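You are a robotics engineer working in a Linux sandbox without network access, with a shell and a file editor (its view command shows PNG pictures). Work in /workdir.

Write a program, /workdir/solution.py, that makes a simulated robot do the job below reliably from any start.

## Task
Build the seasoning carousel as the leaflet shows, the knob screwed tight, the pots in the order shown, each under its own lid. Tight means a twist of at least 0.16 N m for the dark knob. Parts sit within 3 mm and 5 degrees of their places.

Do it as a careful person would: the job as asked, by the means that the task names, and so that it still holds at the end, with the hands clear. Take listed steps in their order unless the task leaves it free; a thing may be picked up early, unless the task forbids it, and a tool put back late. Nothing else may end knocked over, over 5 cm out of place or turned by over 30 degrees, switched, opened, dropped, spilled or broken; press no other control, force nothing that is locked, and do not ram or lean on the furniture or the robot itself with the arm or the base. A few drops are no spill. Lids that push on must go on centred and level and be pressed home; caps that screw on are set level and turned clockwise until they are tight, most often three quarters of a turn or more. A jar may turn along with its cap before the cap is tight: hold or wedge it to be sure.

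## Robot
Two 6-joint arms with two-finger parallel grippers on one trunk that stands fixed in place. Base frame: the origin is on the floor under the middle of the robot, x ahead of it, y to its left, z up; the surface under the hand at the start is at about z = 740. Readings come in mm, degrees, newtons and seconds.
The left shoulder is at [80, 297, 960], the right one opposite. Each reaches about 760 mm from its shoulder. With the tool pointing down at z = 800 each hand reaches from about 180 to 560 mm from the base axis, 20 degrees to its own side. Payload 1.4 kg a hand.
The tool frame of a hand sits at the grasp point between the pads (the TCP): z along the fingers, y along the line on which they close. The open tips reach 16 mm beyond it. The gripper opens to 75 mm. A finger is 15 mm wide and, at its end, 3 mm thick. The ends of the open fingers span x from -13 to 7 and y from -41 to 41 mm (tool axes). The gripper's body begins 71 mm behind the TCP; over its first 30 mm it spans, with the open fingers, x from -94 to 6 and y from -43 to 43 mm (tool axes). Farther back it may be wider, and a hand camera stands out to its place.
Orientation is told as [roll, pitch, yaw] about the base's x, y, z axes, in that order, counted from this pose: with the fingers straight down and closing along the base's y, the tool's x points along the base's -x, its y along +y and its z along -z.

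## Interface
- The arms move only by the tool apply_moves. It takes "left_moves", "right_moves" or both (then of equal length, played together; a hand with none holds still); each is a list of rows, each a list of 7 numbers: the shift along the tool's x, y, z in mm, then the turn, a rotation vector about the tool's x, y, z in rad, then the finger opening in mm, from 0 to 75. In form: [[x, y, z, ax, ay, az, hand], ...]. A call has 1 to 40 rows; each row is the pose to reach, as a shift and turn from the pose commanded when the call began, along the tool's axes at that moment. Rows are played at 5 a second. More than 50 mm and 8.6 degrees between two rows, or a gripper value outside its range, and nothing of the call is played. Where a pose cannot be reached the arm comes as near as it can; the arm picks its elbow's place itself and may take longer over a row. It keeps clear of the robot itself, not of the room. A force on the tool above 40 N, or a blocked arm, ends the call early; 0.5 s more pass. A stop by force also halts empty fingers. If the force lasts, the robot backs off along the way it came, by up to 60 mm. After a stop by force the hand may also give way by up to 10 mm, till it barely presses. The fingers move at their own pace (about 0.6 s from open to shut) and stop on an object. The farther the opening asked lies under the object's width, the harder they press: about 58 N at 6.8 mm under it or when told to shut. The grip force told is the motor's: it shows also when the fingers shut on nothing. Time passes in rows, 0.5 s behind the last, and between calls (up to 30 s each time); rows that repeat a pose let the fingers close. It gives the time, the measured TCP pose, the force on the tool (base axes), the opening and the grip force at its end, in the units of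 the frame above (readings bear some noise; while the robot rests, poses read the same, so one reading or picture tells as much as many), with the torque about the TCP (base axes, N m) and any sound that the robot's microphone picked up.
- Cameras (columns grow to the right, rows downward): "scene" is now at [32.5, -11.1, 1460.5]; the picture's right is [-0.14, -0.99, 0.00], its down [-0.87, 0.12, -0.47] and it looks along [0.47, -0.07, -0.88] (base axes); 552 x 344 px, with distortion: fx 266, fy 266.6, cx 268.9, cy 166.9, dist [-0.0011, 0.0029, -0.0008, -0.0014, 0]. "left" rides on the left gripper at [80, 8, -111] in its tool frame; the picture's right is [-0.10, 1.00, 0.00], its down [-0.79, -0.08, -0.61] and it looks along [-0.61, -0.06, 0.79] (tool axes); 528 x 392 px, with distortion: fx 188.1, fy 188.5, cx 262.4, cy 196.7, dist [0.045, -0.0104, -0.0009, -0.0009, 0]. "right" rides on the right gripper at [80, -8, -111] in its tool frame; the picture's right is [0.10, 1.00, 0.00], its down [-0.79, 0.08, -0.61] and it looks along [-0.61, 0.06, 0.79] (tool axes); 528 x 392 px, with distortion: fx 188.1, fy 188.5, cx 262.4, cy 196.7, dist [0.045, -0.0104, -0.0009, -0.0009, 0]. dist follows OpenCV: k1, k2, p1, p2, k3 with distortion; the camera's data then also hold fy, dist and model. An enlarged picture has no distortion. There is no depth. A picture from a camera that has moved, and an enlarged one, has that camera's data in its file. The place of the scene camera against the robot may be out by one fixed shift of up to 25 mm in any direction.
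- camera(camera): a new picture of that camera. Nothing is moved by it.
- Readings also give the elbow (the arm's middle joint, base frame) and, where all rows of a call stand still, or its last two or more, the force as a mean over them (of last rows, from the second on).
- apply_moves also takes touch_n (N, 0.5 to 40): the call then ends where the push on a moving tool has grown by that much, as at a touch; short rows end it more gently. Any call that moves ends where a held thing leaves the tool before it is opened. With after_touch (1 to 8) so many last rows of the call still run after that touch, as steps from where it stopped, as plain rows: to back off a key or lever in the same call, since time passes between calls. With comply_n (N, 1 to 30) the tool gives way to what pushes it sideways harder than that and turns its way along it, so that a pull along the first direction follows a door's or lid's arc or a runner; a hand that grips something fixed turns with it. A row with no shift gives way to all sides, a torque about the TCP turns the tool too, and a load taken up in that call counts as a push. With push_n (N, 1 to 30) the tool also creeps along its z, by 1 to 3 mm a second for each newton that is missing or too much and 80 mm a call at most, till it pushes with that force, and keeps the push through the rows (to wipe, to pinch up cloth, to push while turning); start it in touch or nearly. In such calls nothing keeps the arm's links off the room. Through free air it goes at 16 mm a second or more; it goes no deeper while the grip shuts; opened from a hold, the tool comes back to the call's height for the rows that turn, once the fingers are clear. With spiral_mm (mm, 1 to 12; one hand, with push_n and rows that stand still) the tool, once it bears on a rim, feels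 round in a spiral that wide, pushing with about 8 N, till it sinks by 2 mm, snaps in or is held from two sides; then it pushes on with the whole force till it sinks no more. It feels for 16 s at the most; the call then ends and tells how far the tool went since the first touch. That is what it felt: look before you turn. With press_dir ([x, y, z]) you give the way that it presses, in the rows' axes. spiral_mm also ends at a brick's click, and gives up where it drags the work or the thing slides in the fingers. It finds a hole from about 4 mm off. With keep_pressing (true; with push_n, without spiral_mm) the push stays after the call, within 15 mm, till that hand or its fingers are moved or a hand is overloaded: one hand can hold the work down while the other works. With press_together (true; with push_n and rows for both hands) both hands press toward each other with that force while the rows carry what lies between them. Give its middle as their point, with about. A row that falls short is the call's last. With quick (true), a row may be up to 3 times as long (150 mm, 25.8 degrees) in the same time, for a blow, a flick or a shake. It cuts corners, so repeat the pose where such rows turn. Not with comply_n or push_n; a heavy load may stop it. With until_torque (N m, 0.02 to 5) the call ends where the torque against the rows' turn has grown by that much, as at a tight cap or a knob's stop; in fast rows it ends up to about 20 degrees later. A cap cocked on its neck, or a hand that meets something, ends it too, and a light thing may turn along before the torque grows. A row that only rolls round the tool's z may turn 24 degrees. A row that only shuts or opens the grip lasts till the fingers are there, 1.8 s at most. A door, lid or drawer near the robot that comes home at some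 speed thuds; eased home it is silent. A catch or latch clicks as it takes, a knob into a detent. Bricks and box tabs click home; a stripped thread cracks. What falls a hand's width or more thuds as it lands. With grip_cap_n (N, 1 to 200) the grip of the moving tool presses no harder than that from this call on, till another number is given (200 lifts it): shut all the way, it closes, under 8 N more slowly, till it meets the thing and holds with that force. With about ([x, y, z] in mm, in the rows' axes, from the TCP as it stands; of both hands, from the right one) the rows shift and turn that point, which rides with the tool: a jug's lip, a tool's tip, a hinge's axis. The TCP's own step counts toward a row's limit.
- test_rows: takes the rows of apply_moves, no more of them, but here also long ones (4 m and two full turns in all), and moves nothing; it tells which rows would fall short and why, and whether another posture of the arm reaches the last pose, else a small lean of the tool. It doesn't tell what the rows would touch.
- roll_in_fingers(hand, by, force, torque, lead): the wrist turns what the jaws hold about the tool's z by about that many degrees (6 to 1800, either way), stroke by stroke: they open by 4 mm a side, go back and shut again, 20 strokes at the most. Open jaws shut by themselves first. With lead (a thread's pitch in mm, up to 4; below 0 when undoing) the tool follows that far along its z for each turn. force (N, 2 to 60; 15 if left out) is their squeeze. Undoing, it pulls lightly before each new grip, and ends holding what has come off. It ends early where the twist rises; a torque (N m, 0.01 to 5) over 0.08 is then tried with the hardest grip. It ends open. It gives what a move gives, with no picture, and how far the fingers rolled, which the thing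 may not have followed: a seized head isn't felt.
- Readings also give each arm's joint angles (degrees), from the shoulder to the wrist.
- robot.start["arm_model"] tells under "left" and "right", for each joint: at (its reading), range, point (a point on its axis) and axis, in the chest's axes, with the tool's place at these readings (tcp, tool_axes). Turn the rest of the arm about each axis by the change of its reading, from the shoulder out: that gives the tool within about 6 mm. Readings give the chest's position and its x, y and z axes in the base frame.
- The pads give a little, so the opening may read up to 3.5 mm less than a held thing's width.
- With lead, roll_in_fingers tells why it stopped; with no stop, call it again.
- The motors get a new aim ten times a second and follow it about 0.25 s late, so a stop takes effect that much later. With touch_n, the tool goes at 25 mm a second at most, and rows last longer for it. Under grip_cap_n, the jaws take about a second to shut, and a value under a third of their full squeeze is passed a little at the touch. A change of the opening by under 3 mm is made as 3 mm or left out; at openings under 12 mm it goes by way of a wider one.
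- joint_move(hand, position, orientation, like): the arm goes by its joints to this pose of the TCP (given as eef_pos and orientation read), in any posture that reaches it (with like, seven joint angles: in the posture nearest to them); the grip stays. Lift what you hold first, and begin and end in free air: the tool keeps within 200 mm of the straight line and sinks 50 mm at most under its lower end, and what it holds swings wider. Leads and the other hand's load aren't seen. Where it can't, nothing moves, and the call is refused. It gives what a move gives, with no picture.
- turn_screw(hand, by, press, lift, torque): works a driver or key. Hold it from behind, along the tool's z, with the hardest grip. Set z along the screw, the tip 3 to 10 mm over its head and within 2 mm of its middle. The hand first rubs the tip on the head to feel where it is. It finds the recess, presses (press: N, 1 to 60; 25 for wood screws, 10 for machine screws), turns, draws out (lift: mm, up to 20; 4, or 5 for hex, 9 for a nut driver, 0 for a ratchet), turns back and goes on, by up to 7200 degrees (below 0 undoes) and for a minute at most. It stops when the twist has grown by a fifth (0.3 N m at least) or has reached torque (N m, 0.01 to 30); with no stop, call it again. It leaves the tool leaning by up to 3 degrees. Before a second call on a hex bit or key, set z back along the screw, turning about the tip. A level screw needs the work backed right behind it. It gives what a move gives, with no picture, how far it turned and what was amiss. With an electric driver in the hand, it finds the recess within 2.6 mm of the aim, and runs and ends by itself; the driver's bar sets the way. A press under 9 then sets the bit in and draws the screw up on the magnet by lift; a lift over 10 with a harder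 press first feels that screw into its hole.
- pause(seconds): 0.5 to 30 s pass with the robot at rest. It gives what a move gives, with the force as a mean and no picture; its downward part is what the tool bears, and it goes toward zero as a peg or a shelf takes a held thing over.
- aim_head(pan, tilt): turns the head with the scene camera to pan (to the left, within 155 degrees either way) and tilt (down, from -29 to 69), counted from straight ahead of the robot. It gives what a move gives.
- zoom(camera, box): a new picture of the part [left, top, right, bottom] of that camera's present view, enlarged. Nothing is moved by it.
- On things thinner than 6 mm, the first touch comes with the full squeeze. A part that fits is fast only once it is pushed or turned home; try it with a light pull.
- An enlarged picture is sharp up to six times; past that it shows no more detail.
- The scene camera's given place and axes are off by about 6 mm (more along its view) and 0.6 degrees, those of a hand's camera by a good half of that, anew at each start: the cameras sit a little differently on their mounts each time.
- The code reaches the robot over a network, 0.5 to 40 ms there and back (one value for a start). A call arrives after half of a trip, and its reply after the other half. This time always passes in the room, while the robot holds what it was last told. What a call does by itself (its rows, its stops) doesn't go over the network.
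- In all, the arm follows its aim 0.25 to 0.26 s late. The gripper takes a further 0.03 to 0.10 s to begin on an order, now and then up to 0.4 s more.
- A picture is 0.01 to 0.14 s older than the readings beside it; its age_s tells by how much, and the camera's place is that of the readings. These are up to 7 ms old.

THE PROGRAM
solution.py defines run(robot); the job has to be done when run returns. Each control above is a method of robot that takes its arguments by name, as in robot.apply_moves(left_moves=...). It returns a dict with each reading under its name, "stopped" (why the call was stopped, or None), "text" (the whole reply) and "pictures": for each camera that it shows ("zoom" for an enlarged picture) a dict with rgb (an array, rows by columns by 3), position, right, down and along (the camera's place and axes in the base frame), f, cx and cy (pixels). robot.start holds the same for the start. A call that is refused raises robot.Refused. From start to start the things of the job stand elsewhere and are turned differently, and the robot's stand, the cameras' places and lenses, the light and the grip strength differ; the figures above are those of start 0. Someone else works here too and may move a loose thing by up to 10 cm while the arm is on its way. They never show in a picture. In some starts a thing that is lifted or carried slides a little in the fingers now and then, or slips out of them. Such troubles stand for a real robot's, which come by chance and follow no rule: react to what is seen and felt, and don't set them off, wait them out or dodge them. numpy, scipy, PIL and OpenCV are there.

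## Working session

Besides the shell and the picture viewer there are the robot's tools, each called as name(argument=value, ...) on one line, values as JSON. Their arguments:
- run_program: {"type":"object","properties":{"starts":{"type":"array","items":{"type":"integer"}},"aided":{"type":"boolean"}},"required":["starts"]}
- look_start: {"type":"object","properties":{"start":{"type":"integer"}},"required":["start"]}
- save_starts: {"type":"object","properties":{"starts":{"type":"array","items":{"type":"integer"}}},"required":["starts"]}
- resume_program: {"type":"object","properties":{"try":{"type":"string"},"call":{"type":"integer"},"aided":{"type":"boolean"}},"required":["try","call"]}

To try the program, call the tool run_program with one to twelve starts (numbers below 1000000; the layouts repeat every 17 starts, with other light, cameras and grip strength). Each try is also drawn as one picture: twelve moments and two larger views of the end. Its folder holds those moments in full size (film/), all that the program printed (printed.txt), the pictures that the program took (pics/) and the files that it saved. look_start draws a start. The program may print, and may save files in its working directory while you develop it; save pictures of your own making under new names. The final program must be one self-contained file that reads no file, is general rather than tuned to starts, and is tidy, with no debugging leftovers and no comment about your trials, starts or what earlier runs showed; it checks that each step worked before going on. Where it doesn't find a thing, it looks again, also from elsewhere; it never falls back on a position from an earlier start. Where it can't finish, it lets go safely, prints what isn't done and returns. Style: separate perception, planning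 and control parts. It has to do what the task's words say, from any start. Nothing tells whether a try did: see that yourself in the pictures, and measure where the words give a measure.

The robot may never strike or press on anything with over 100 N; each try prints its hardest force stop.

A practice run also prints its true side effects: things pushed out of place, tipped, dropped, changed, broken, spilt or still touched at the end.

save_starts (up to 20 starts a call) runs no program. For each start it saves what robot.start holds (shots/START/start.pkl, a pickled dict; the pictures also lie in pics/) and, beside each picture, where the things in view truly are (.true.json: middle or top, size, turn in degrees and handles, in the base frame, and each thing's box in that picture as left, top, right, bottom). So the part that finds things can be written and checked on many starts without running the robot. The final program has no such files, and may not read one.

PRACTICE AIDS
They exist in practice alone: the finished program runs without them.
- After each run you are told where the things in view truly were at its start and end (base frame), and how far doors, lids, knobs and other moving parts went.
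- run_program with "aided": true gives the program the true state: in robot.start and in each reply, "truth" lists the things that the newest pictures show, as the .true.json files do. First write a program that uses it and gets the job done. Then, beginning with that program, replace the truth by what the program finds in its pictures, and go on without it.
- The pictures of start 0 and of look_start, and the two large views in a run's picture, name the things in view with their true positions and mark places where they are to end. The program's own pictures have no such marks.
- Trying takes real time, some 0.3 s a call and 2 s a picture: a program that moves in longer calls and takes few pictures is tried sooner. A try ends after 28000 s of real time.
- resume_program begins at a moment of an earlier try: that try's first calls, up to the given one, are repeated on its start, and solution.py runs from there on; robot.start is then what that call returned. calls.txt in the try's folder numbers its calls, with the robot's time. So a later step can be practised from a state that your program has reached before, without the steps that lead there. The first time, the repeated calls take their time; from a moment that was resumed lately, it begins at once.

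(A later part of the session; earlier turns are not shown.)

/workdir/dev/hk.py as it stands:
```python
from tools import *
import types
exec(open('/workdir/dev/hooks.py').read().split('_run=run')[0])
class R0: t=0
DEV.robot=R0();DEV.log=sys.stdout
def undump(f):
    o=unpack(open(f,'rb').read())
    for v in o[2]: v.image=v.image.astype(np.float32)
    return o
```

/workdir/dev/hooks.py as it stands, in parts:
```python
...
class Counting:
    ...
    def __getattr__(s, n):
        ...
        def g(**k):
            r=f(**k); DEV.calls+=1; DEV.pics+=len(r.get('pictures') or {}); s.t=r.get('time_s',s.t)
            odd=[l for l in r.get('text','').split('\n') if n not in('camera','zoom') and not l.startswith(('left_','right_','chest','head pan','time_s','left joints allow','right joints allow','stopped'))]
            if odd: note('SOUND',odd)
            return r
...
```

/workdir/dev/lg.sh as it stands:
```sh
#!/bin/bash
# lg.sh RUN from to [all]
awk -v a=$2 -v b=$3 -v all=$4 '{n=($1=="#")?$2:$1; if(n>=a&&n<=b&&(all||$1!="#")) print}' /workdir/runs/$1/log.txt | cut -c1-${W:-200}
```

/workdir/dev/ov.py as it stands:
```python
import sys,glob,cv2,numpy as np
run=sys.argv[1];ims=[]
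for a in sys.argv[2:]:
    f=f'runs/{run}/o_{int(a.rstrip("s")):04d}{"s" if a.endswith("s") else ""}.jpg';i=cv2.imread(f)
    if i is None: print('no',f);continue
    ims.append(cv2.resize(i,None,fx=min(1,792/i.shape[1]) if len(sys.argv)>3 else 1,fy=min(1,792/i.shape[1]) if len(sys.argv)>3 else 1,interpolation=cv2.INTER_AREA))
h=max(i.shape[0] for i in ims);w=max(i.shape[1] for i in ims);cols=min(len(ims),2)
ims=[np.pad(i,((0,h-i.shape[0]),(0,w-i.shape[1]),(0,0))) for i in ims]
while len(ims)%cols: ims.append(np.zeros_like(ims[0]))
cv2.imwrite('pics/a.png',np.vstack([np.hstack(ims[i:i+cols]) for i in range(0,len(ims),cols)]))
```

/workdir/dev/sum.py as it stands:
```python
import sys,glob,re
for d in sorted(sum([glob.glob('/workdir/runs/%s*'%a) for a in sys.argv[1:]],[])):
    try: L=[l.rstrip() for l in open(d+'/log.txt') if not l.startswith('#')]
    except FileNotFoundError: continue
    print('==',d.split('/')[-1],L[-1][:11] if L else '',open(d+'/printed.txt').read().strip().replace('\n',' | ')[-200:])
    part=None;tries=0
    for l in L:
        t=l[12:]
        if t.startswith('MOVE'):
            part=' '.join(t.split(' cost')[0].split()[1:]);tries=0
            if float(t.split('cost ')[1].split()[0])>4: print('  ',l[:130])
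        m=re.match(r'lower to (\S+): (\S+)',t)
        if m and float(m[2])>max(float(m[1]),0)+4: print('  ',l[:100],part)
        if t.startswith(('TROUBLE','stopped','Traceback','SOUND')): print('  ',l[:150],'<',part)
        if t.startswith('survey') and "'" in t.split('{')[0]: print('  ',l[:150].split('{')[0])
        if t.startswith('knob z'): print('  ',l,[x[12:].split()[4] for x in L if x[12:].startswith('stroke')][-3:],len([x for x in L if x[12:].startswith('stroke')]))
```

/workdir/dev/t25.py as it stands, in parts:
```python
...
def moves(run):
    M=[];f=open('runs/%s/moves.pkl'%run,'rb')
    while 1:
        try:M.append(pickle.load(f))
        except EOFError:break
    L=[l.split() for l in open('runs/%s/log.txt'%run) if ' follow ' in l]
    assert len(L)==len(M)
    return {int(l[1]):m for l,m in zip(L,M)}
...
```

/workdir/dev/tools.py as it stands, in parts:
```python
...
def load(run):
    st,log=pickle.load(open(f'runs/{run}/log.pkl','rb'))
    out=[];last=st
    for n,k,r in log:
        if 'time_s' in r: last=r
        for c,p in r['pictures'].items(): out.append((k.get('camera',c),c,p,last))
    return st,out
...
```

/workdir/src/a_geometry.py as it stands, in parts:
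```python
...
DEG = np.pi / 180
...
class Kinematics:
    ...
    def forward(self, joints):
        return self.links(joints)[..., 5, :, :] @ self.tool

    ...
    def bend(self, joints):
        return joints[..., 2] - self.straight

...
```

```bash
cd /workdir; dev/lg.sh 034_start49 530 660 | cut -c1-220 | grep -v "^.\{12\}verify" | tail -70
```

```text
 533  838.0 look 0.85 700 |  1.20 [-0.48 -0.25  0.06  0.03 -0.07  0.12] | yellow pot 0.81 [ 1.24  0.02  0.84  0.34 -1.43 -0.11] | platter 0.84 [-0.06  0.    0.    0.04  0.01  0.11]
 533  838.0 align 5 [ 0.67  0.31 -1.03] tilt 2.2
 534  839.9 lower to -2.0: 0.9 [1.39 1.77] [0.2, -0.4, 3.2]
 539  843.3 look 0.82 793 |  0.89 [ 0.56  0.01  0.08  0.03  0.05 -0.04] | yellow pot 0.68 [ 0.24 -0.51  0.43 -1.24 -0.27  0.31] | platter 0.83 [ 0.    0.23 -0.03 -0.01  0.02  0.31]
 539  843.3 seated yellow pot [ 0.2  -0.3   0.44] tilt 1.3
 539  843.3 MOVE blue pot left cost 0.0 -60/21 -20/21 [ 332.97 -161.32  740.  ] -> [469.1  139.99 777.44]
 542  855.7 look 0.85 101 |  0.46 [ 0.01  0.08 -0.37  0.02  0.01 -0.02] | blue pot 0.81 [ 0.31 -0.47 -0.    0.   -0.    0.  ]
 545  858.7 look 0.84 104 |  0.38 [ 0.16  0.42 -0.05 -0.01  0.02 -0.05] | blue pot 0.79 [ 0.3  -0.29 -0.   -0.   -0.    0.  ]
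 547  861.6 grasp off [ 0.54 -1.06  1.03]
 548  862.8 width 44.8 48.3 [-0.03 -1.94 -0.14]
 551  866.9 look 0.84 1042 |  2.00 [-0.1  -1.91  0.11  0.2  -0.03  0.15] | blue pot 0.84 [-1.72 -0.46  1.41 -0.7  -0.5  -0.22] | platter 0.80 [-0.29  0.07 -0.21 -0.09  0.18 -0.14]
 551  866.9 align 24 [-2.32 -1.32  1.32] tilt 1.0
 556  872.1 look 0.87 1011 |  0.83 [-0.33  0.39  0.22 -0.06  0.03 -0.02] | blue pot 0.89 [ 0.58 -0.18 -0.11  0.02 -0.06  0.04] | platter 0.85 [ 0.08 -0.06 -0.11 -0.06  0.11  0.03]
 556  872.1 align 5 [-0.22  0.99 -1.26] tilt 0.1
 557  874.1 lower to -2.0: 1.0 [1.37 0.12] [-1.2, 0.1, 5.0]
 562  877.5 look 0.84 1069 |  1.64 [ 0.69 -0.3   0.96  0.03  0.05  0.04] | blue pot 0.80 [ 0.48 -0.17  0.84  0.96  0.4  -0.99] | platter 0.81 [ 0.15 -0.59 -0.08 -0.05  0.1  -0.99]
 562  877.5 seated blue pot [-0.5  -0.04  0.9 ] tilt 1.0
 573  883.0 loose
 573  883.0 survey, lost [] missing []
 573  883.0 MOVE red lid left cost 6.0 -10/30 -50/30 [650.9  107.75 740.  ] -> [374. -60. 740.]
 575  893.9 look 0.80 385 |  2.71 [ 1.52  0.71  1.08  0.15  0.03 -0.14] | red lid 0.00 [0. 0. 0. 0. 0. 0.]
 575  893.9 TROUBLE the red lid isn't where it was
 586  901.0 loose
 586  901.0 survey, lost [] missing []
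 586  901.0 MOVE red lid left cost 6.0 -10/30 -50/30 [650.79 107.71 740.  ] -> [374. -60. 740.]
 588  912.0 look 0.83 368 |  2.22 [ 0.72  0.87  0.43  0.15  0.09 -0.17] | red lid 0.79 [ 0.44  0.51 -0.   -0.    0.    0.  ]
 590  914.2 look 0.77 335 |  1.26 [-0.14  0.01  0.49  0.09  0.04 -0.05] | red lid 0.00 [0. 0. 0. 0. 0. 0.]
 590  914.2 TROUBLE the red lid isn't where it was
 601  922.2 loose
 601  922.2 survey, lost [] missing []
 601  922.2 MOVE red lid left cost 6.0 -10/30 -50/30 [650.73 107.7  740.  ] -> [374. -60. 740.]
 603  933.7 look 0.80 372 |  2.18 [ 0.72  0.6   0.65  0.17  0.04 -0.14] | red lid 0.00 [0. 0. 0. 0. 0. 0.]
 603  933.7 TROUBLE the red lid isn't where it was
 614  942.3 loose
 614  942.3 survey, lost [] missing []
 614  942.3 MOVE red lid left cost 6.0 -10/30 -50/30 [650.62 107.68 740.  ] -> [374. -60. 740.]
 616  954.0 look 0.81 373 |  1.97 [ 0.58  0.75  0.43  0.13  0.05 -0.18] | red lid 0.40 [-0.07 -0.16 -0.    0.    0.    0.  ]
 618  956.2 look 0.78 332 |  1.08 [ 0.06  0.14  0.4   0.07  0.04 -0.05] | red lid 0.00 [0. 0. 0. 0. 0. 0.]
 618  956.2 TROUBLE the red lid isn't where it was
 629  964.1 loose
 629  964.1 survey, lost [] missing []
 629  964.1 MOVE red lid left cost 6.0 -10/30 -50/30 [650.56 107.64 740.  ] -> [374. -60. 740.]
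 631  975.2 look 0.81 362 |  2.05 [ 0.66  0.76  0.19  0.14  0.06 -0.17] | red lid 0.64 [-0.01 -0.25 -0.    0.   -0.    0.  ]
 633  977.5 look 0.79 343 |  1.24 [ 0.29  0.02  0.48  0.08  0.04 -0.04] | red lid 0.00 [0. 0. 0. 0. 0. 0.]
 633  977.5 TROUBLE the red lid isn't where it was
 644  985.9 loose
 644  985.9 survey, lost [] missing []
 644  985.9 MOVE red lid left cost 6.0 -10/30 -50/30 [650.5  107.62 740.  ] -> [374. -60. 740.]
 646  998.2 look 0.80 367 |  1.90 [ 0.34  0.87  0.13  0.13  0.07 -0.17] | red lid 0.42 [ 0.09 -0.2  -0.   -0.   -0.   -0.  ]
 648 1000.5 look 0.79 338 |  1.50 [-0.14 -0.47 -0.07  0.11  0.05 -0.04] | red lid 0.00 [0. 0. 0. 0. 0. 0.]
 648 1000.5 TROUBLE the red lid isn't where it was
```

```bash
cd /workdir; sed -i "s/'right joints allow','stopped'))/'right joints allow','stopped','stops so far'))/" dev/hooks.py; sed -i "s/if t.startswith(('TROUBLE','stopped','Traceback','SOUND')):/if t.startswith(('TROUBLE','stopped','Traceback','SOUND')) and 'stops so far' not in t:/" dev/sum.py; dev/lg.sh 034_start92 72 125 1 | grep -v "verify\|watch\|hole" | cut -c1-230
```

```text
#    72  113.8 base 0.93 [ 510.21 -202.79  739.83]
  72  113.8 loose
  72  113.8 survey, lost [] missing []
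#    72  113.8 checkpoint
  72  113.8 MOVE cage left cost 9.3 -20/54 -50/54 [705.63  81.95 740.  ] -> [ 510.25 -202.81  756.83]
#    73  122.9 follow left 30 miss [ 0.14 -0.46  2.4  -0.83  0.17  0.39] sides [ 1.  1. -1. -1. -1. -1.] lead [ 0.28  0.51  1.75 -1.4  -0.37 -0.03] F [4.6, -1.6, 1.6]
  74  122.9 look 0.88 321 |  3.65 [ 2.6   1.09 -7.5  -0.02 -0.17  0.08] | cage 0.92 [ 0.89  0.21  0.   -0.    0.   -0.2 ]
#    75  125.5 follow left 9 miss [-0.14  0.27  0.71  0.63 -0.2  -0.02] sides [ 0.98  1.   -1.   -1.   -1.   -0.74] lead [ 0.11  1.13  0.11 -0.81 -0.62 -0.03] F [0.4, -0.2, 1.7]
#    76  127.4 follow left 7 miss [ 0.01 -0.15  0.5  -0.3   0.08  0.04] sides [0.4  1.   0.21 1.   1.   1.  ] lead [0.12 0.76 0.6  0.25 0.5  0.68] F [-2.6, 2.0, 0.8]
  77  127.4 look 0.76 274 |  2.54 [ 0.73 -1.58 -2.06  0.19  0.    0.08] | cage 0.82 [ 0.61 -2.86  0.   -0.    0.   -0.05]
#    78  130.4 follow left 11 miss [-0.03 -4.42  5.87 -3.91  0.05 -0.17] sides [ 0.47  1.   -1.    1.    1.    1.  ] lead [ 0.1  -3.52  5.31 -3.41  0.53  0.51] F [10.1, -4.4, -2.8]
#    79  133.2 follow left 11 miss [ 0.17  2.94 -1.12  1.71  0.04 -0.09] sides [ 0.35 -1.    1.   -1.    1.    0.59] lead [ 0.27  1.21 -0.58  0.9   0.57  0.43] F [-16.7, 6.1, 4.2]
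#    80  135.5 follow left 9 miss [-0.19 -1.69  2.57 -1.68 -0.25 -0.3 ] sides [ 1.  1. -1.  1. -1. -1.] lead [ 0.07 -0.77  1.99 -1.15 -0.73 -0.41] F [0.0, 0.5, 1.0]
#    81  137.5 follow left 7 miss [ 0.02  0.67 -0.3   0.43 -0.05 -0.02] sides [ 0.24 -1.    1.   -1.    1.   -1.  ] lead [ 0.1  -0.98  0.21 -0.72  0.39 -0.42] F [-4.8, 1.8, -1.0]
#    82  139.6 follow left 8 miss [ 0.02  1.19 -0.26  0.12  0.03  0.1 ] sides [ 0.33 -0.52  1.   -1.    0.95  1.  ] lead [ 0.12  0.21  0.24 -0.64  0.41  0.67] F [-11.6, 3.8, 2.2]
#    83  141.6 follow left 7 miss [ 0.01 -1.44  1.65 -0.03 -0.02  0.05] sides [ 0.41  1.    0.54 -1.    1.    1.  ] lead [ 0.13 -0.53  1.88 -0.78  0.4   0.68] F [7.4, -2.9, 0.5]
#    84  143.5 follow left 7 miss [-0.04  1.45 -1.78  1.46 -0.02  0.03] sides [ 0.47 -1.    1.   -1.    0.96  1.  ] lead [ 0.09 -0.17 -1.3   0.69  0.37  0.68] F [-10.5, 3.1, -0.9]
#    85  145.9 follow left 9 miss [-0.02 -1.37  2.03 -1.22 -0.03  0.  ] sides [ 0.32  1.   -1.    1.    0.92 -1.  ] lead [ 0.08 -0.41  1.41 -0.74  0.35 -0.25] F [9.7, -2.8, -0.9]
  85  145.9 grasp off [-0.78  0.3  -5.15]
  86  147.6 width 30.0 58.6 [-0.14  0.39 -5.27]
  88  154.2 TROUBLE the left arm was held up on its way
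#    89  158.4 follow left 18 miss [ 0.15 -0.08  0.77 -0.27  0.23 -0.3 ] sides [-1.  1. -1. -1. -1.  1.] lead [-0.08  0.37 -0.15 -1.99 -0.41  0.36] F [-0.5, -0.7, 1.0]
  90  158.4 look 0.69 208 |  0.78 [ 0.77  0.44  0.54  0.01 -0.    0.  ] | cage 0.66 [ 5.71 -8.11 -2.3  -0.02 -0.2   1.16]
  90  158.4 align 24 [12.12 -2.89  1.66] tilt 0.6
#    91  160.9 follow left 8 miss [-0.01  0.17  0.16 -0.13 -0.04 -0.02] sides [-0.89 -1.    1.   -1.   -1.   -1.  ] lead [-0.08 -1.91  0.39 -1.92 -0.53 -0.42] F [7.6, -3.4, -4.2]
  92  160.9 look 0.69 223 |  1.36 [-0.48  0.59  1.   -0.03 -0.01  0.04] | cage 0.66 [ 1.27 -1.01 -0.13 -0.13 -0.12  0.28]
  92  160.9 align 13 [ 2.95 -0.34  2.64] tilt 0.4
#    93  162.5 follow left 4 miss [-0.01  0.47  0.56 -0.64 -0.14 -0.01] sides [-0.92 -1.    1.   -1.   -1.   -1.  ] lead [-0.09 -1.58  0.83 -2.49 -0.65 -0.44] F [6.7, -2.0, -3.3]
#    94  163.8 follow left 4 miss [-0.05  0.25 -0.9   0.56  0.    0.03] sides [-0.95  1.    1.   -1.   -1.   -1.  ] lead [-0.14  0.72 -0.08 -1.43 -0.55 -0.41] F [0.7, -0.2, 0.1]
#    95  165.2 follow left 4 miss [ 0.01 -0.06  0.42 -0.3   0.11  0.  ] sides [-1.    1.   -1.   -1.   -0.99 -0.99] lead [-0.12  0.49 -0.28 -2.17 -0.45 -0.4 ] F [-7.4, 2.4, 1.9]
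  95  165.2 lower to -2.0: -0.6 [-1.43 -0.42] [-7.4, 2.4, 1.9]
#    98  168.6 follow left 5 miss [ 0.02  0.32 -0.99  0.74 -0.04  0.05] sides [-0.73 -1.    1.    1.   -0.45 -0.55] lead [-0.01 -1.11 -0.32  1.09 -0.29 -0.16] F [4.8, -1.8, -2.8]
  99  168.6 look 0.78 296 |  1.63 [-1.19  1.27  0.59  0.   -0.02 -0.07] | cage 0.82 [-0.54  0.23  0.   -0.    0.   -0.92]
#   100  174.6 follow left 25 miss [-0.29  0.14 -0.32  0.22  0.45 -0.64] sides [-1.  1. -1.  1. -1.  1.] lead [-0.39  0.5  -0.77  0.62 -0.08 -0.18] F [0.2, -4.1, -3.0]
#   110  174.6 base 0.94 [ 510.05 -203.29  739.83]
 110  174.6 loose
 110  174.6 survey, lost [] missing []
#   110  174.6 checkpoint
 110  174.6 MOVE cage left cost 11.1 -20/57 -40/57 [694.42  85.92 740.  ] -> [ 510.1  -203.21  756.83]
#   111  184.0 follow left 28 miss [ 0.1  -0.11  0.46  0.33 -0.06  0.51] sides [ 1.  1. -1. -1. -1. -1.] lead [ 0.28  1.03 -0.19 -0.43 -0.24 -0.17] F [1.6, 0.1, 1.6]
 112  184.0 look 0.83 306 |  1.31 [-0.76  1.44  0.38 -0.12 -0.06 -0.09] | cage 0.85 [ 1.02  2.04  0.   -0.    0.   -0.09]
#   113  186.4 follow left 8 miss [-0.03 -0.16  0.31 -0.   -0.31  0.12] sides [ 1.    1.   -0.29 -1.   -1.   -0.66] lead [ 0.27  0.94  0.12 -0.63 -0.53 -0.03] F [-4.5, 1.7, 1.6]
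 114  186.4 look 0.77 285 |  0.77 [ 0.19  0.53 -0.02  0.    0.03 -0.02] | cage 0.76 [-0.04 -0.09 -0.   -0.   -0.   -0.11]
#   115  188.5 follow left 7 miss [-0.14  0.08 -0.15  0.17 -0.19 -0.07] sides [ 0.89  1.    0.22 -1.   -1.    1.  ] lead [ 0.1   1.13 -0.07 -0.46 -0.55  0.38] F [-0.7, 0.5, 1.4]
#   116  190.5 follow left 7 miss [ 0.08 -0.24  0.12  0.19  0.04  0.11] sides [ 0.32  1.   -0.07 -1.    1.    1.  ] lead [ 0.18  0.83  0.05 -0.39  0.63  0.52] F [-3.5, 0.5, 1.7]
 116  190.5 grasp off [ 0.65  0.47 -1.54]
 117  192.2 width 30.4 58.7 [ 0.71  0.27 -1.51]
#   118  196.8 follow left 20 miss [-0.21 -0.1  -0.18 -0.03 -0.19 -0.24] sides [ 1.  1.  1. -1.  1.  1.] lead [ 0.06  0.47  0.03 -1.59  0.5   0.21] F [0.9, -1.2, 0.8]
 120  196.8 searched cage 0.67 0.58 1.4
 120  196.8 slide 223 251 of 323 [ 0.07  0.05 -0.09]
 120  196.8 look 0.84 953 |  2.95 [ 0.39 -2.19  2.53  0.31  0.03  0.26] | cage 0.78 [-1.38 -2.76 -5.93  0.48  0.55  2.14]
 120  196.8 align 24 [-3.02 -4.1  -8.57] tilt 1.0
#   121  200.2 follow left 7 miss [-0.06  0.08 -0.26  0.05 -0.02  0.17] sides [ 0.83  0.84  1.   -1.    1.    1.  ] lead [ 0.02  0.43 -0.08 -1.51  0.56  0.46] F [1.5, -0.3, 0.5]
#   122  201.9 follow left 6 miss [-0.01 -0.04 -0.04 -0.17 -0.02  0.12] sides [ 0.59  0.91  0.62 -1.    1.    1.  ] lead [ 0.01  0.39 -0.12 -1.72  0.56  0.49] F [-1.4, 1.9, 0.3]
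#   123  203.6 follow left 6 miss [-0.02 -0.14  0.14 -0.38 -0.04  0.11] sides [ 0.55  0.87  0.55 -1.    0.98  1.  ] lead [-0.02  0.25  0.02 -1.96  0.52  0.51] F [-3.2, 4.6, 0.7]
 125  203.6 look 0.85 944 |  1.45 [ 0.21 -0.45  0.38  0.12  0.04  0.14] | cage 0.78 [-0.32 -0.32 -0.38  0.07 -0.02 -0.12]
 125  203.6 align 13 [-0.39 -0.   -2.85] tilt 0.9
```

```bash
cd /workdir; sed -n 86,90p runs/034_start92/calls.txt | cut -c1-400; ls runs/034_start92 | head -20; ls runs/034_start92/pics | head; python dev/ov.py 034_start92 74 77 90 112
```

```text
86 147.6 s apply_moves
87 153.4 s apply_moves
88 154.2 s joint_move
89 158.4 s apply_moves
90 158.4 s camera
c_0036.bin
c_0061.bin
c_0072.bin
c_0110.bin
c_0149.bin
c_0160.bin
c_0179.bin
c_0196.bin
c_0214.bin
c_0230.bin
c_0249.bin
c_0266.bin
c_0285.bin
c_0301.bin
c_0319.bin
c_0330.bin
c_0361.bin
c_0372.bin
c_0395.bin
c_0406.bin
000_left.json
000_left.png
000_right.json
000_right.png
000_scene.json
000_scene.png
005_scene.json
005_scene.png
006_zoom.json
006_zoom.png
```

View /workdir/pics/a.png

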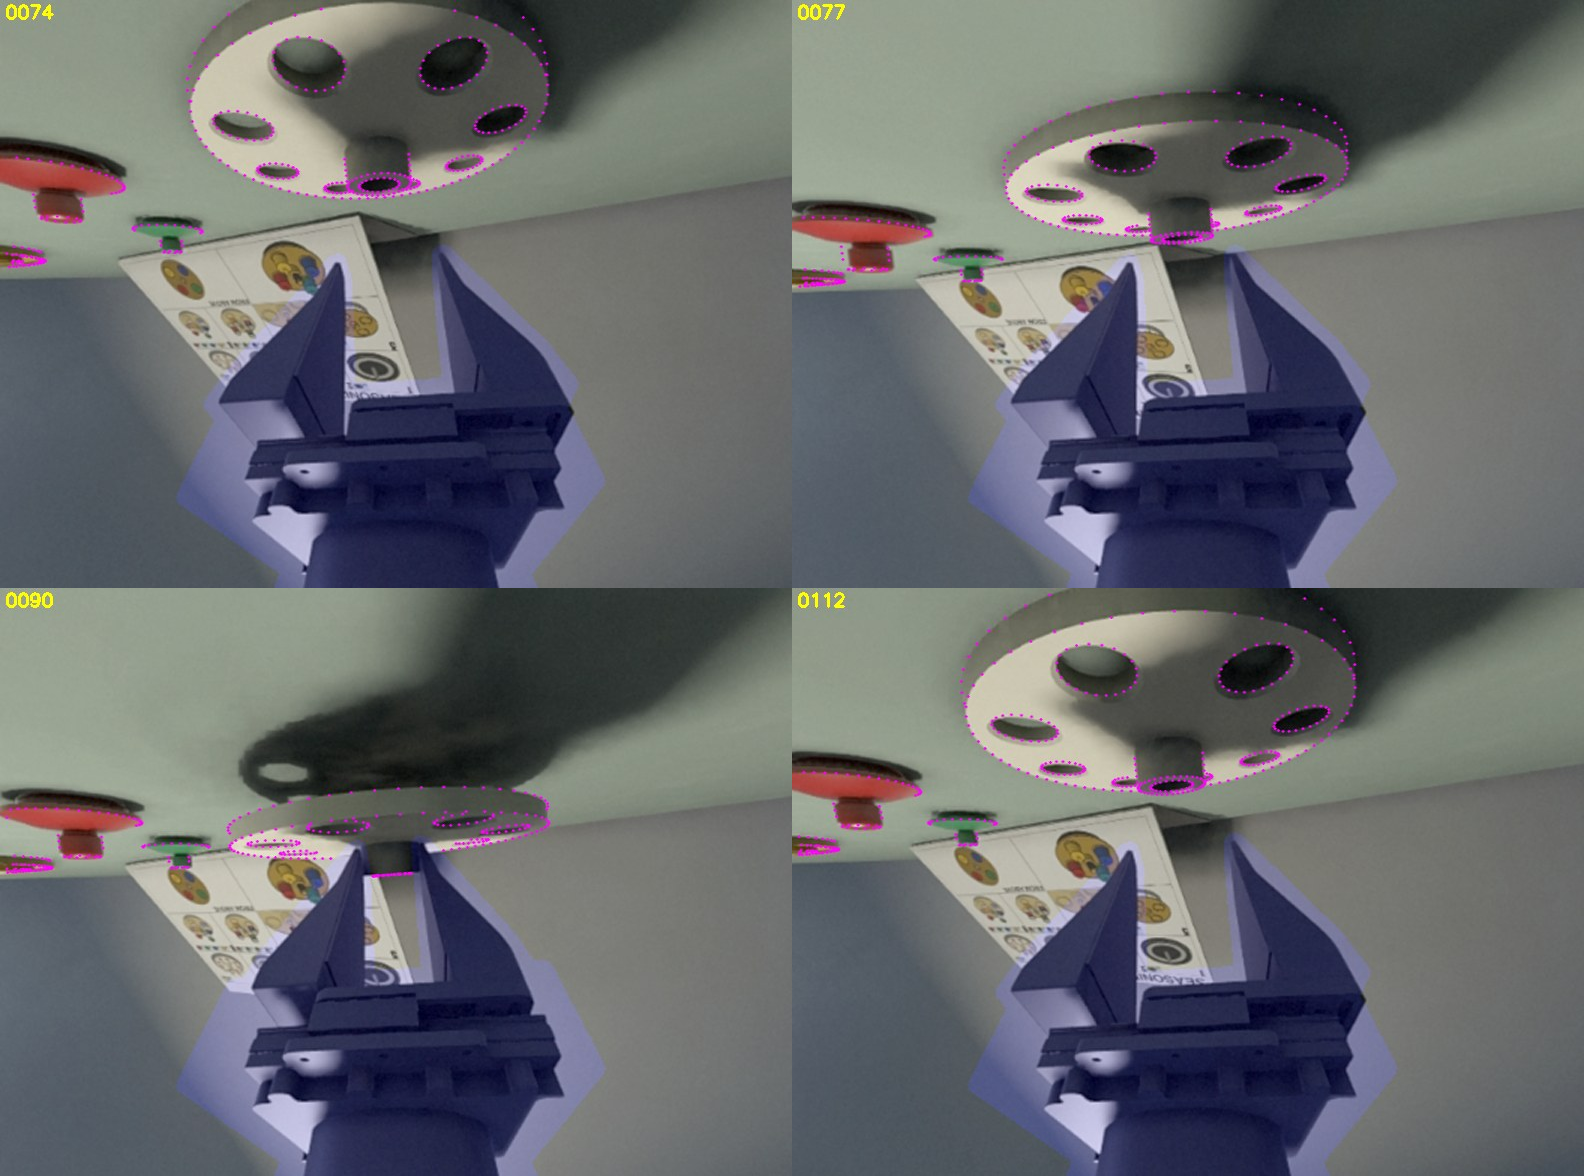

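```bash
cd /workdir; cat > dev/t60.py <<'EOF'
from hk import *
run=sys.argv[1];f=open(f'/workdir/runs/{run}/moves.pkl','rb');M=[]
while True:
    try: M.append(pickle.load(f))
    except EOFError: break
job=undump(sorted(glob.glob(f'/workdir/runs/{run}/d_*.bin'))[int(sys.argv[4]) if len(sys.argv)>4 else 12])[0]
A={a.hand:a for a in job.arms}
fol=[l for l in open(f'/workdir/runs/{run}/log.txt') if ' follow ' in l]
assert len(fol)==len(M)
for l,m in zip(fol,M):
    n=int(l.split()[1])
    if int(sys.argv[2])<=n<=int(sys.argv[3]):
        h,held,free,before,was,cmds,goal,got,sides,idle,tq=m;K=A[h].kinematics
        s=lambda j:'%s b%.1f'%(K.forward(j)[:3,3].round(),K.bend(j)/DEG)
        print(n,h,held,'from',s(before),'goal',s(goal),'cmd',s(cmds[-1]),'got',s(got),(got/DEG).round())
EOF
cd dev; python t60.py 034_start92 72 122
```

```text
73 left None from [ 113.  510. 1004.] b84.2 goal [695.  91. 786.] b29.6 cmd [696.  88. 781.] b29.0 got [702.  90. 795.] b27.2 [18. 74. 41. 16. 88. -2.]
75 left None from [702.  90. 795.] b27.1 goal [704.  88. 768.] b22.7 cmd [706.  82. 766.] b22.1 got [709.  85. 777.] b22.0 [18. 79. 36. 15. 88. -2.]
76 left None from [709.  85. 777.] b22.0 goal [703.  88. 768.] b22.0 cmd [698.  89. 755.] b22.1 got [704.  88. 769.] b21.5 [18. 79. 35. 17. 88. -2.]
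78 left None from [704.  88. 769.] b21.6 goal [708.  87. 755.] b13.8 cmd [705.  87. 747.] b13.3 got [702.  88. 734.] b7.9 [18. 89. 22. 24. 88. -2.]
79 left None from [702.  88. 734.] b7.9 goal [707.  86. 755.] b15.0 cmd [713.  84. 773.] b15.5 got [718.  85. 786.] b16.1 [18. 81. 30. 17. 88. -2.]
80 left None from [718.  85. 786.] b16.1 goal [707.  86. 755.] b16.1 cmd [703.  83. 747.] b15.5 got [705.  85. 749.] b13.5 [18. 85. 27. 20. 88. -2.]
81 left None from [705.  85. 749.] b13.5 goal [707.  86. 755.] b13.8 cmd [714.  85. 774.] b14.3 got [709.  86. 762.] b14.1 [18. 84. 28. 20. 88. -2.]
82 left None from [709.  86. 762.] b14.1 goal [707.  86. 748.] b17.1 cmd [710.  85. 758.] b17.6 got [710.  85. 761.] b17.4 [18. 83. 31. 17. 88. -2.]
83 left None from [710.  85. 761.] b17.4 goal [707.  86. 748.] b17.4 cmd [705.  86. 738.] b17.6 got [708.  86. 743.] b15.7 [18. 85. 29. 17. 88. -1.]
84 left None from [708.  86. 743.] b15.7 goal [707.  86. 748.] b17.4 cmd [712.  84. 766.] b17.8 got [709.  85. 756.] b19.1 [18. 82. 33. 15. 88. -1.]
85 left None from [709.  85. 756.] b19.1 goal [707.  86. 748.] b15.1 cmd [704.  87. 740.] b14.5 got [706.  86. 743.] b13.1 [18. 86. 27. 19. 88. -2.]
89 left cage from [ 553. -122.  819.] b32.3 goal [693.  96. 767.] b32.7 cmd [701.  93. 772.] b31.8 got [695.  96. 770.] b31.9 [17. 74. 46. 12. 88. -2.]
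91 left cage from [695.  96. 770.] b31.9 goal [683.  99. 758.] b39.4 cmd [694.  95. 784.] b39.6 got [684.  98. 760.] b39.2 [17. 72. 53.  7. 88. -2.]
93 left cage from [685.  98. 760.] b38.9 goal [681.  99. 750.] b41.6 cmd [692.  95. 776.] b41.9 got [684.  99. 757.] b41.0 [17. 71. 55.  5. 88. -2.]
94 left cage from [684.  99. 757.] b41.0 goal [682.  99. 750.] b41.0 cmd [682.  98. 744.] b41.9 got [680.  99. 748.] b41.9 [17. 72. 56.  4. 88. -2.]
95 left cage from [680.  99. 748.] b41.9 goal [680.  99. 742.] b41.7 cmd [687.  97. 746.] b41.0 got [681.  99. 744.] b41.3 [17. 73. 55.  4. 87. -2.]
98 left None from [682.  98. 747.] b40.9 goal [682.  98. 775.] b41.4 cmd [682.  97. 786.] b42.1 got [681.  98. 774.] b42.4 [17. 69. 56.  7. 87. -2.]
100 left None from [681.  98. 774.] b42.4 goal [ 111.  493. 1002.] b88.0 cmd [ 113.  493. 1002.] b87.6 got [ 114.  491. 1001.] b88.3 [-75.  -1. 102.  85.  90.   5.]
111 left None from [ 114.  491. 1001.] b88.3 goal [691.  91. 783.] b39.9 cmd [692.  89. 776.] b39.3 got [694.  92. 785.] b39.5 [18. 70. 53.  5. 88. -2.]
113 left None from [694.  92. 785.] b39.5 goal [690.  92. 766.] b39.5 cmd [688.  89. 757.] b39.3 got [691.  93. 766.] b39.1 [18. 72. 53.  5. 88. -2.]
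115 left None from [691.  93. 766.] b39.2 goal [690.  92. 753.] b39.2 cmd [687.  89. 743.] b39.3 got [690.  91. 754.] b39.3 [18. 73. 53.  3. 88. -2.]
116 left None from [690.  91. 754.] b39.3 goal [690.  92. 746.] b39.3 cmd [688.  93. 737.] b39.3 got [691.  93. 745.] b39.2 [18. 74. 53.  2. 89. -1.]
118 left cage from [691.  93. 745.] b39.1 goal [ 509. -190.  837.] b36.6 cmd [ 510. -193.  833.] b36.8 got [ 507. -190.  834.] b36.8 [49. 65. 51. 14. 97.  5.]
121 left cage from [ 507. -190.  834.] b36.5 goal [ 510. -187.  831.] b37.5 cmd [ 513. -189.  831.] b37.6 got [ 509. -187.  830.] b37.7 [49. 65. 51. 13. 99.  5.]
122 left cage from [ 509. -187.  830.] b37.7 goal [ 510. -187.  831.] b37.7 cmd [ 513. -190.  831.] b37.6 got [ 509. -187.  830.] b37.8 [49. 65. 52. 13. 99.  5.]
```

```bash
cd /workdir; dev/lg.sh 034_start92 645 666 1 | grep -v "verify\|watch\|hole\|stops so" | cut -c1-420; cd dev;  python t60.py 034_start92 645 668; cd ..; python dev/ov.py 034_start92 647 649 665 667
```

```text
#   645  987.5 base 0.86 [ 509.77 -202.39  738.42]
 645  987.5 loose
 645  987.5 survey, lost [] missing []
#   645  987.5 checkpoint
 645  987.5 MOVE green lid right cost 5.4 50/57 10/57 [ 738.2 -145.2  740. ] -> [ 562.26 -161.1   812.4 ]
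#   646  999.1 follow right 37 miss [ 0.02  0.32 -1.66  0.88 -0.16 -0.1 ] sides [ 1.  1.  1. -1.  1.  1.] lead [ 0.17  1.38 -1.27  0.42  0.31  0.42] F [2.8, 0.2, 0.7]
 647  999.1 look 0.77 62 |  3.75 [ 0.67  3.44 -1.21 -0.4  -0.06 -0.13] | green lid 0.81 [ 0.92  2.1  -0.   -0.    0.   -0.  ]
#   648 1002.0 follow right 11 miss [-0.03  0.64 -1.51  0.91  0.1  -0.02] sides [ 1.  1. -1.  1. -1. -1.] lead [ 0.16  1.78 -2.28  1.81 -0.49 -0.54] F [-11.0, -0.7, 1.8]
 649 1002.0 look 0.60 46 |  1.27 [ 0.04  0.64 -0.71 -0.04 -0.03 -0.01] | green lid 0.82 [ 3.71  0.14 -0.   -0.    0.   -0.  ]
#   650 1005.0 follow right 11 miss [-0.03  1.19 -3.63  1.    0.02  0.37] sides [ 1.    1.   -1.    1.   -0.87 -1.  ] lead [ 0.14  1.81 -3.23  1.38 -0.44 -0.17] F [-28.4, -2.8, 2.8]
 651 1006.5 stopped stopped in row 6 (right hand): the force on the tool passed its limit at 40 N (the readings are from after the stop); the commanded pose is now the measured one time_s: 1006.5
 652 1007.3 TROUBLE the right arm was stopped (stopped in row 6 (right hand): the force on the tool passed its limit at 40 N (the readings are from after the stop); the commanded pose is now the measu
#   653 1015.7 follow right 39 miss [ 0.15 -0.23  0.13 -0.19  0.09  0.11] sides [-1.  1. -1.  1.  1.  1.] lead [-0.14  0.32 -0.68  0.7   0.47  0.62] F [0.1, 3.7, -2.5]
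#   663 1015.7 base 0.86 [ 509.67 -202.34  738.42]
 663 1015.7 loose
 663 1015.7 survey, lost [] missing []
#   663 1015.7 checkpoint
 663 1015.7 MOVE green lid right cost 5.9 -20/57 10/57 [ 740.76 -142.37  740.  ] -> [ 562.25 -161.08  812.4 ]
#   664 1027.7 follow right 34 miss [-0.05  0.08 -0.56  0.2   0.05 -0.07] sides [ 1.  1.  1. -1.  1.  1.] lead [ 0.17  1.2  -0.24 -0.11  0.5   0.5 ] F [0.4, -0.6, 2.1]
 665 1027.7 look 0.62 28 |  0.80 [-0.35 -0.87 -0.17  0.06 -0.03  0.03] | green lid 0.62 [ 1.91  1.55 -0.   -0.    0.   -0.  ]
#   666 1030.1 follow right 8 miss [-0.03  0.32 -0.66  0.65 -0.05  0.11] sides [ 0.88  1.   -1.   -0.01  1.    1.  ] lead [ 0.13  1.47 -1.49  1.    0.43  0.63] F [-9.6, -4.2, 1.4]
646 right None from [  80. -543. 1003.] b85.3 goal [ 725. -142.  822.] b22.4 cmd [ 722. -141.  807.] b22.7 got [ 723. -143.  816.] b24.0 [  7.  76.  38.  15.  56. -29.]
648 right None from [ 722. -143.  816.] b24.8 goal [ 729. -141.  806.] b17.0 cmd [ 725. -138.  796.] b16.3 got [ 728. -140.  805.] b18.5 [  7.  80.  32.  16.  55. -30.]
650 right None from [ 727. -140.  805.] b19.6 goal [ 732. -140.  792.] b10.8 cmd [ 727. -138.  782.] b11.2 got [ 726. -140.  784.] b14.5 [  7.  84.  28.  17.  55. -30.]
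653 right None from [ 729. -140.  779.] b12.7 goal [  77. -542. 1002.] b85.6 cmd [  75. -542. 1004.] b84.8 got [  77. -542. 1002.] b85.4 [-83.  -0.  99.  77.  93.  -6.]
664 right None from [  77. -542. 1002.] b85.4 goal [ 721. -128.  824.] b24.2 cmd [ 717. -127.  811.] b24.5 got [ 719. -127.  822.] b24.7 [ 21.  75.  38.  13. 124.  23.]
666 right None from [ 718. -128.  822.] b25.6 goal [ 723. -126.  808.] b22.0 cmd [ 721. -125.  800.] b21.1 got [ 723. -125.  809.] b22.6 [ 21.  78.  36.  12. 124.  24.]
668 right None from [ 722. -125.  809.] b23.8 goal [ 723. -125.  795.] b20.4 cmd [ 720. -126.  785.] b19.5 got [ 721. -125.  793.] b20.8 [ 21.  80.  35.  13. 124.  24.]
```

View /workdir/pics/a.png

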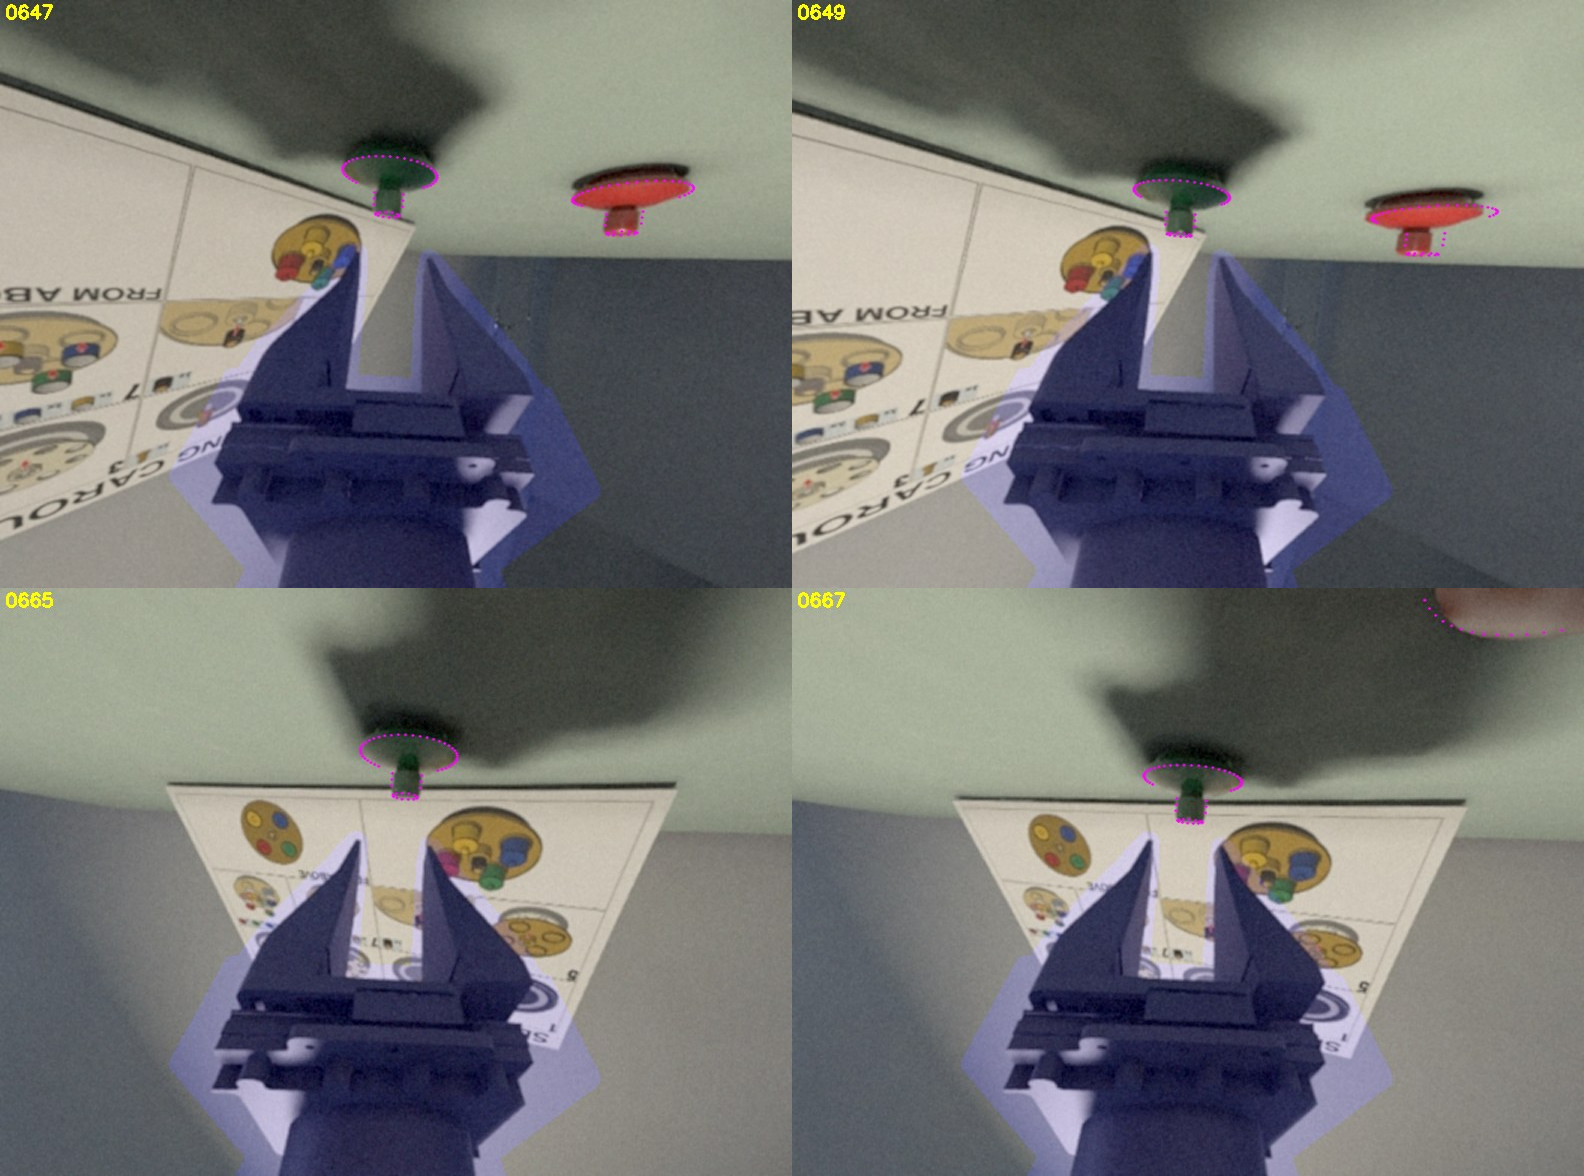

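```bash
cd /workdir; dev/lg.sh 034_start55 468 512 | grep -v "verify\|watch\|hole\|stops so" | cut -c1-250; echo; dev/lg.sh 034_start56 380 546 | grep "stroke\|SCREW" | cut -c1-120
```

```text
 470  756.8 look 0.79 814 |  2.00 [-0.06 -0.78 -0.38  0.4  -0.06  0.08] | green pot 0.98 [-0.8  -1.01  1.84 -0.2   4.11 -0.36] | platter 0.75 [0.3  0.09 0.1  0.   0.08 0.75]
 470  756.8 align 24 [-0.72 -3.03 -1.13] tilt 4.5
 475  761.3 look 0.77 679 |  2.29 [ 1.28  0.33  0.93  0.11  0.09 -0.1 ] | green pot 0.00 [-0.1   0.22 -1.59 -0.15  0.09 -0.03] | platter 0.74 [-0.3  -0.05  0.05  0.04 -0.04 -0.06]
 475  761.3 align 5 [ 1.09  0.91 -0.49] tilt 0.8
 480  765.4 look 0.79 686 |  0.63 [ 0.25  0.28  0.01 -0.06  0.02 -0.05] | green pot 0.58 [-0.3   0.33 -0.11  0.02  0.1   0.07] | platter 0.75 [-0.05  0.06  0.11  0.05  0.02  0.09]
 480  765.4 align 5 [0.16 0.76 1.77] tilt 0.2
 481  767.3 lower to -2.0: 2.2 [1.58 1.3 ] [-1.5, -2.4, 4.3]
 486  770.7 look 0.77 748 |  1.35 [ 0.83  0.39  0.04  0.06  0.07 -0.03] | green pot 0.73 [-2.15  0.94  0.97  0.83 -1.34 -0.26] | platter 0.75 [ 0.3   0.54  0.2  -0.   -0.   -0.26]
 486  770.7 seated green pot [-2.77 -0.98  0.76] tilt 1.6
 486  770.7 TROUBLE the green pot isn't home
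 497  777.3 loose
 497  777.3 survey, lost [] missing []
 497  777.3 MOVE green pot left cost 0.1 -40/24 0/24 [558.87  97.12 778.43] -> [559.48  96.62 777.66]
 499  784.4 look 0.79 479 |  1.41 [-0.2   0.51 -0.5  -0.11  0.08 -0.14] | green pot 0.77 [ 0.16  0.54 -0.01  0.01  0.    0.24]
 501  786.0 look 0.82 494 |  0.92 [ 0.08  0.09 -0.08 -0.07  0.05 -0.06] | green pot 0.83 [ 0.22 -0.04 -0.    0.    0.    0.1 ]
 504  790.6 grasp off [-0.22  0.65 -1.62]
 505  791.7 width 44.5 50.0 [-0.78  0.95 -1.7 ]
 508  794.5 look 0.82 868 |  0.32 [-0.01 -0.27  0.03  0.03  0.01  0.  ] | green pot 0.82 [-0.21 -2.92  1.04 -1.52  0.1  -0.02] | platter 0.81 [ 0.21  0.08 -0.06  0.02  0.01  0.05]
 508  794.5 align 24 [ 3.94 -0.59  1.53] tilt 1.3

 384  537.7 stroke 23 36.0 twist 0.21 z 6.3 [ 1.58  0.81 -0.53] 28.9 32.1 lead5 -0.5
 389  548.7 stroke 6 36.0 twist 0.09 z 6.3 [2.14 1.33 1.08] 29.1 31.9 lead5 -0.5
 394  558.2 stroke 23 36.0 twist 0.10 z 6.3 [ 1.72  0.44 -1.31] 29.1 32.2 lead5 -0.3
 399  571.5 stroke 23 36.0 twist 0.08 z 6.3 [ 1.5   0.54 -1.67] 28.9 31.8 lead5 -0.5
 406  586.1 stroke 23 36.0 twist 0.11 z 5.2 [1.51 0.61 0.77] 29.1 31.7 lead5 -0.8
 411  599.2 stroke 23 36.0 twist 0.11 z 5.2 [ 1.54  0.23 -0.78] 29.1 32.4 lead5 -0.6
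 416  612.3 stroke 23 36.0 twist 0.14 z 5.2 [ 1.48 -1.1   0.27] 28.9 31.4 lead5 -0.7
 421  623.1 stroke 6 36.0 twist 0.12 z 5.2 [1.69 1.77 1.05] 29.1 31.2 lead5 -1.1
 427  632.7 stroke 23 36.0 twist 0.18 z 3.8 [1.46 0.04 0.44] 29.1 31.4 lead5 -0.8
 432  644.0 stroke 6 36.0 twist 0.16 z 3.8 [2.45 1.08 1.31] 28.9 31.6 lead5 -0.5
 437  651.2 stroke 6 36.0 twist 0.14 z 3.8 [1.97 1.68 0.82] 28.9 31.8 lead5 -0.6
 442  658.5 stroke 6 36.0 twist 0.13 z 3.8 [1.55 1.61 0.05] 29.1 31.7 lead5 -0.4
 449  667.3 stroke 6 36.0 twist 0.10 z 3.2 [1.41 1.63 1.83] 29.1 32.2 lead5 -0.6
 454  676.7 stroke 23 36.0 twist 0.10 z 3.2 [ 1.51  0.13 -0.57] 29.1 32.4 lead5 -0.6
 459  689.8 stroke 23 36.0 twist 0.16 z 3.2 [1.41 0.13 0.36] 28.9 32.5 lead5 -0.8
 464  701.0 stroke 6 36.0 twist 0.15 z 3.2 [2.94 1.39 2.42] 28.9 31.9 lead5 -0.9
 470  708.6 stroke 6 36.0 twist 0.15 z 2.2 [2.43 1.59 2.82] 29.1 31.9 lead5 -0.7
 475  715.9 stroke 6 36.0 twist 0.14 z 2.2 [2.17 0.32 1.65] 29.1 31.8 lead5 -0.9
 480  722.9 stroke 6 36.0 twist 0.11 z 2.2 [2.25 1.25 0.76] 28.9 31.6 lead5 -0.7
 485  732.4 stroke 23 36.0 twist 0.11 z 2.2 [ 1.55 -0.27  0.04] 28.9 31.0 lead5 -0.4
 492  747.0 stroke 23 36.0 twist 0.24 z 1.6 [ 1.44  0.39 -0.19] 29.1 31.9 lead5 -0.2
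 497  758.1 stroke 6 36.0 twist 0.13 z 1.6 [ 2.56  1.29 -0.25] 29.1 31.2 lead5 -0.6
 502  767.6 stroke 23 36.0 twist 0.12 z 1.6 [ 1.7  -0.14 -0.33] 28.9 31.0 lead5 -0.3
 507  780.4 stroke 23 36.0 twist 0.20 z 1.6 [ 1.32  0.03 -0.11] 28.9 31.8 lead5 -0.8
 515  793.9 stroke 6 36.0 twist 0.10 z 0.4 [1.67 1.65 2.29] 29.1 32.2 lead5 -0.6
 520  803.3 stroke 23 36.0 twist 0.12 z 0.4 [ 1.33 -0.25 -1.32] 29.1 31.3 lead5 -0.7
 525  817.0 stroke 23 36.0 twist 0.51 z 0.4 [ 0.71  6.36 -0.69] 29.1 32.7 lead5 -2.2
 530  828.0 stroke 6 36.0 twist 0.34 z 0.4 [ 5.28  0.63 -0.11] 28.9 31.5 lead5 -1.8
 537  836.8 stroke 6 36.0 twist 0.28 z -0.3 [6.19 0.32 2.15] 28.9 30.9 lead5 -1.8
```

```bash
cd /workdir; for d in runs/026* runs/031* runs/034*; do echo -n "$(basename $d) "; grep "SCREW" $d/log.txt | cut -c18-40 | tr '\n' ' '; grep " stroke " $d/log.txt | awk '{printf "%s%s ", ($4==6?"s":""), $7*100}'; echo; done
```

```text
026_start44  right 80/18 -50/18 s8 9 10 11 9 7 10 13 8 9 6 10 9 8 10 8 10 38 s40 s43 
026_start45  right 90/36 -20/36 s10 13 21 s16 13 17 19 21 s10 14 23 s14 15 17 15 13 20 s10 13 12 8 16 16 35 s47 s45 
026_start46  right 90/36 -20/36 s6 13 7 9 9 13 15 15 13 15 17 s11 14 10 12 15 12 13 7 12 10 s35 s56 
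026_start47  left 60/18 -80/18 s7 9 11 8 8 11 9 6 9 6 7 7 9 10 9 11 57 s49 s46 
026_start48  right 90/24 -40/24 s7 15 9 13 13 16 11 15 13 10 18 s9 9 17 10 9 11 11 44 s42 s40 
026_start58 
031_start50  left 60/12 -80/12 s13 10 9 11 9 16 8 11 8 11 15 13 8 10 9 10 47 s51 s40 
031_start51  left 30/33 -90/33 s7 13 6 17 s6 9 15 18 s6 14 10 10 5 13 16 14 10 9 19 s8 5 s23 s64 s30 s51 s48 
031_start52  left 20/39 -90/39 s11 19 10 21 13 11 16 17 16 14 14 16 17 15 17 15 14 13 14 14 50 s50 s44 
031_start53  right 80/48 -30/48 s11 12 18 14 12 14 15 14 6 2 16 23 s16 16 14 17 13 24 s14 16 14 s20 43 s42 s54 
031_start54  right 90/18 -40/18 s6 16 11 8 9 15 5 12 10 8 12 16 7 11 11 12 11 s10 33 s56 s51 
031_start75 
034_start49  left 40/21 -90/21 s8 9 6 8 5 10 7 8 8 9 11 8 17 6 10 6 15 s14 0 s47 s37 
034_start55  left 30/30 -90/30 s8 24 s7 7 12 20 s7 10 17 10 17 13 14 9 12 10 12 11 10 13 41 s54 s45 
034_start56  left 20/36 -90/36 s3 16 s18 s13 13 21 s9 10 8 11 11 14 s12 18 s16 s14 s13 s10 10 16 s15 s15 s14 s11 11 24 s13 12 20 s10 12 51 s34 s28 
034_start57  right 80/21 -60/21 s8 8 7 9 8 9 4 9 4 8 11 13 5 13 6 10 56 s51 s59 
034_start65  right 90/27 -40/27 s8 16 15 11 7 13 12 11 5 5 18 s7 20 s14 15 11 11 10 15 0 s41 s48 
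034_start92  right 80/12 -60/12 s6 14 12 11 13 12 8 10 8 8 10 9 11 10 6 9 50 s57 s43 
```

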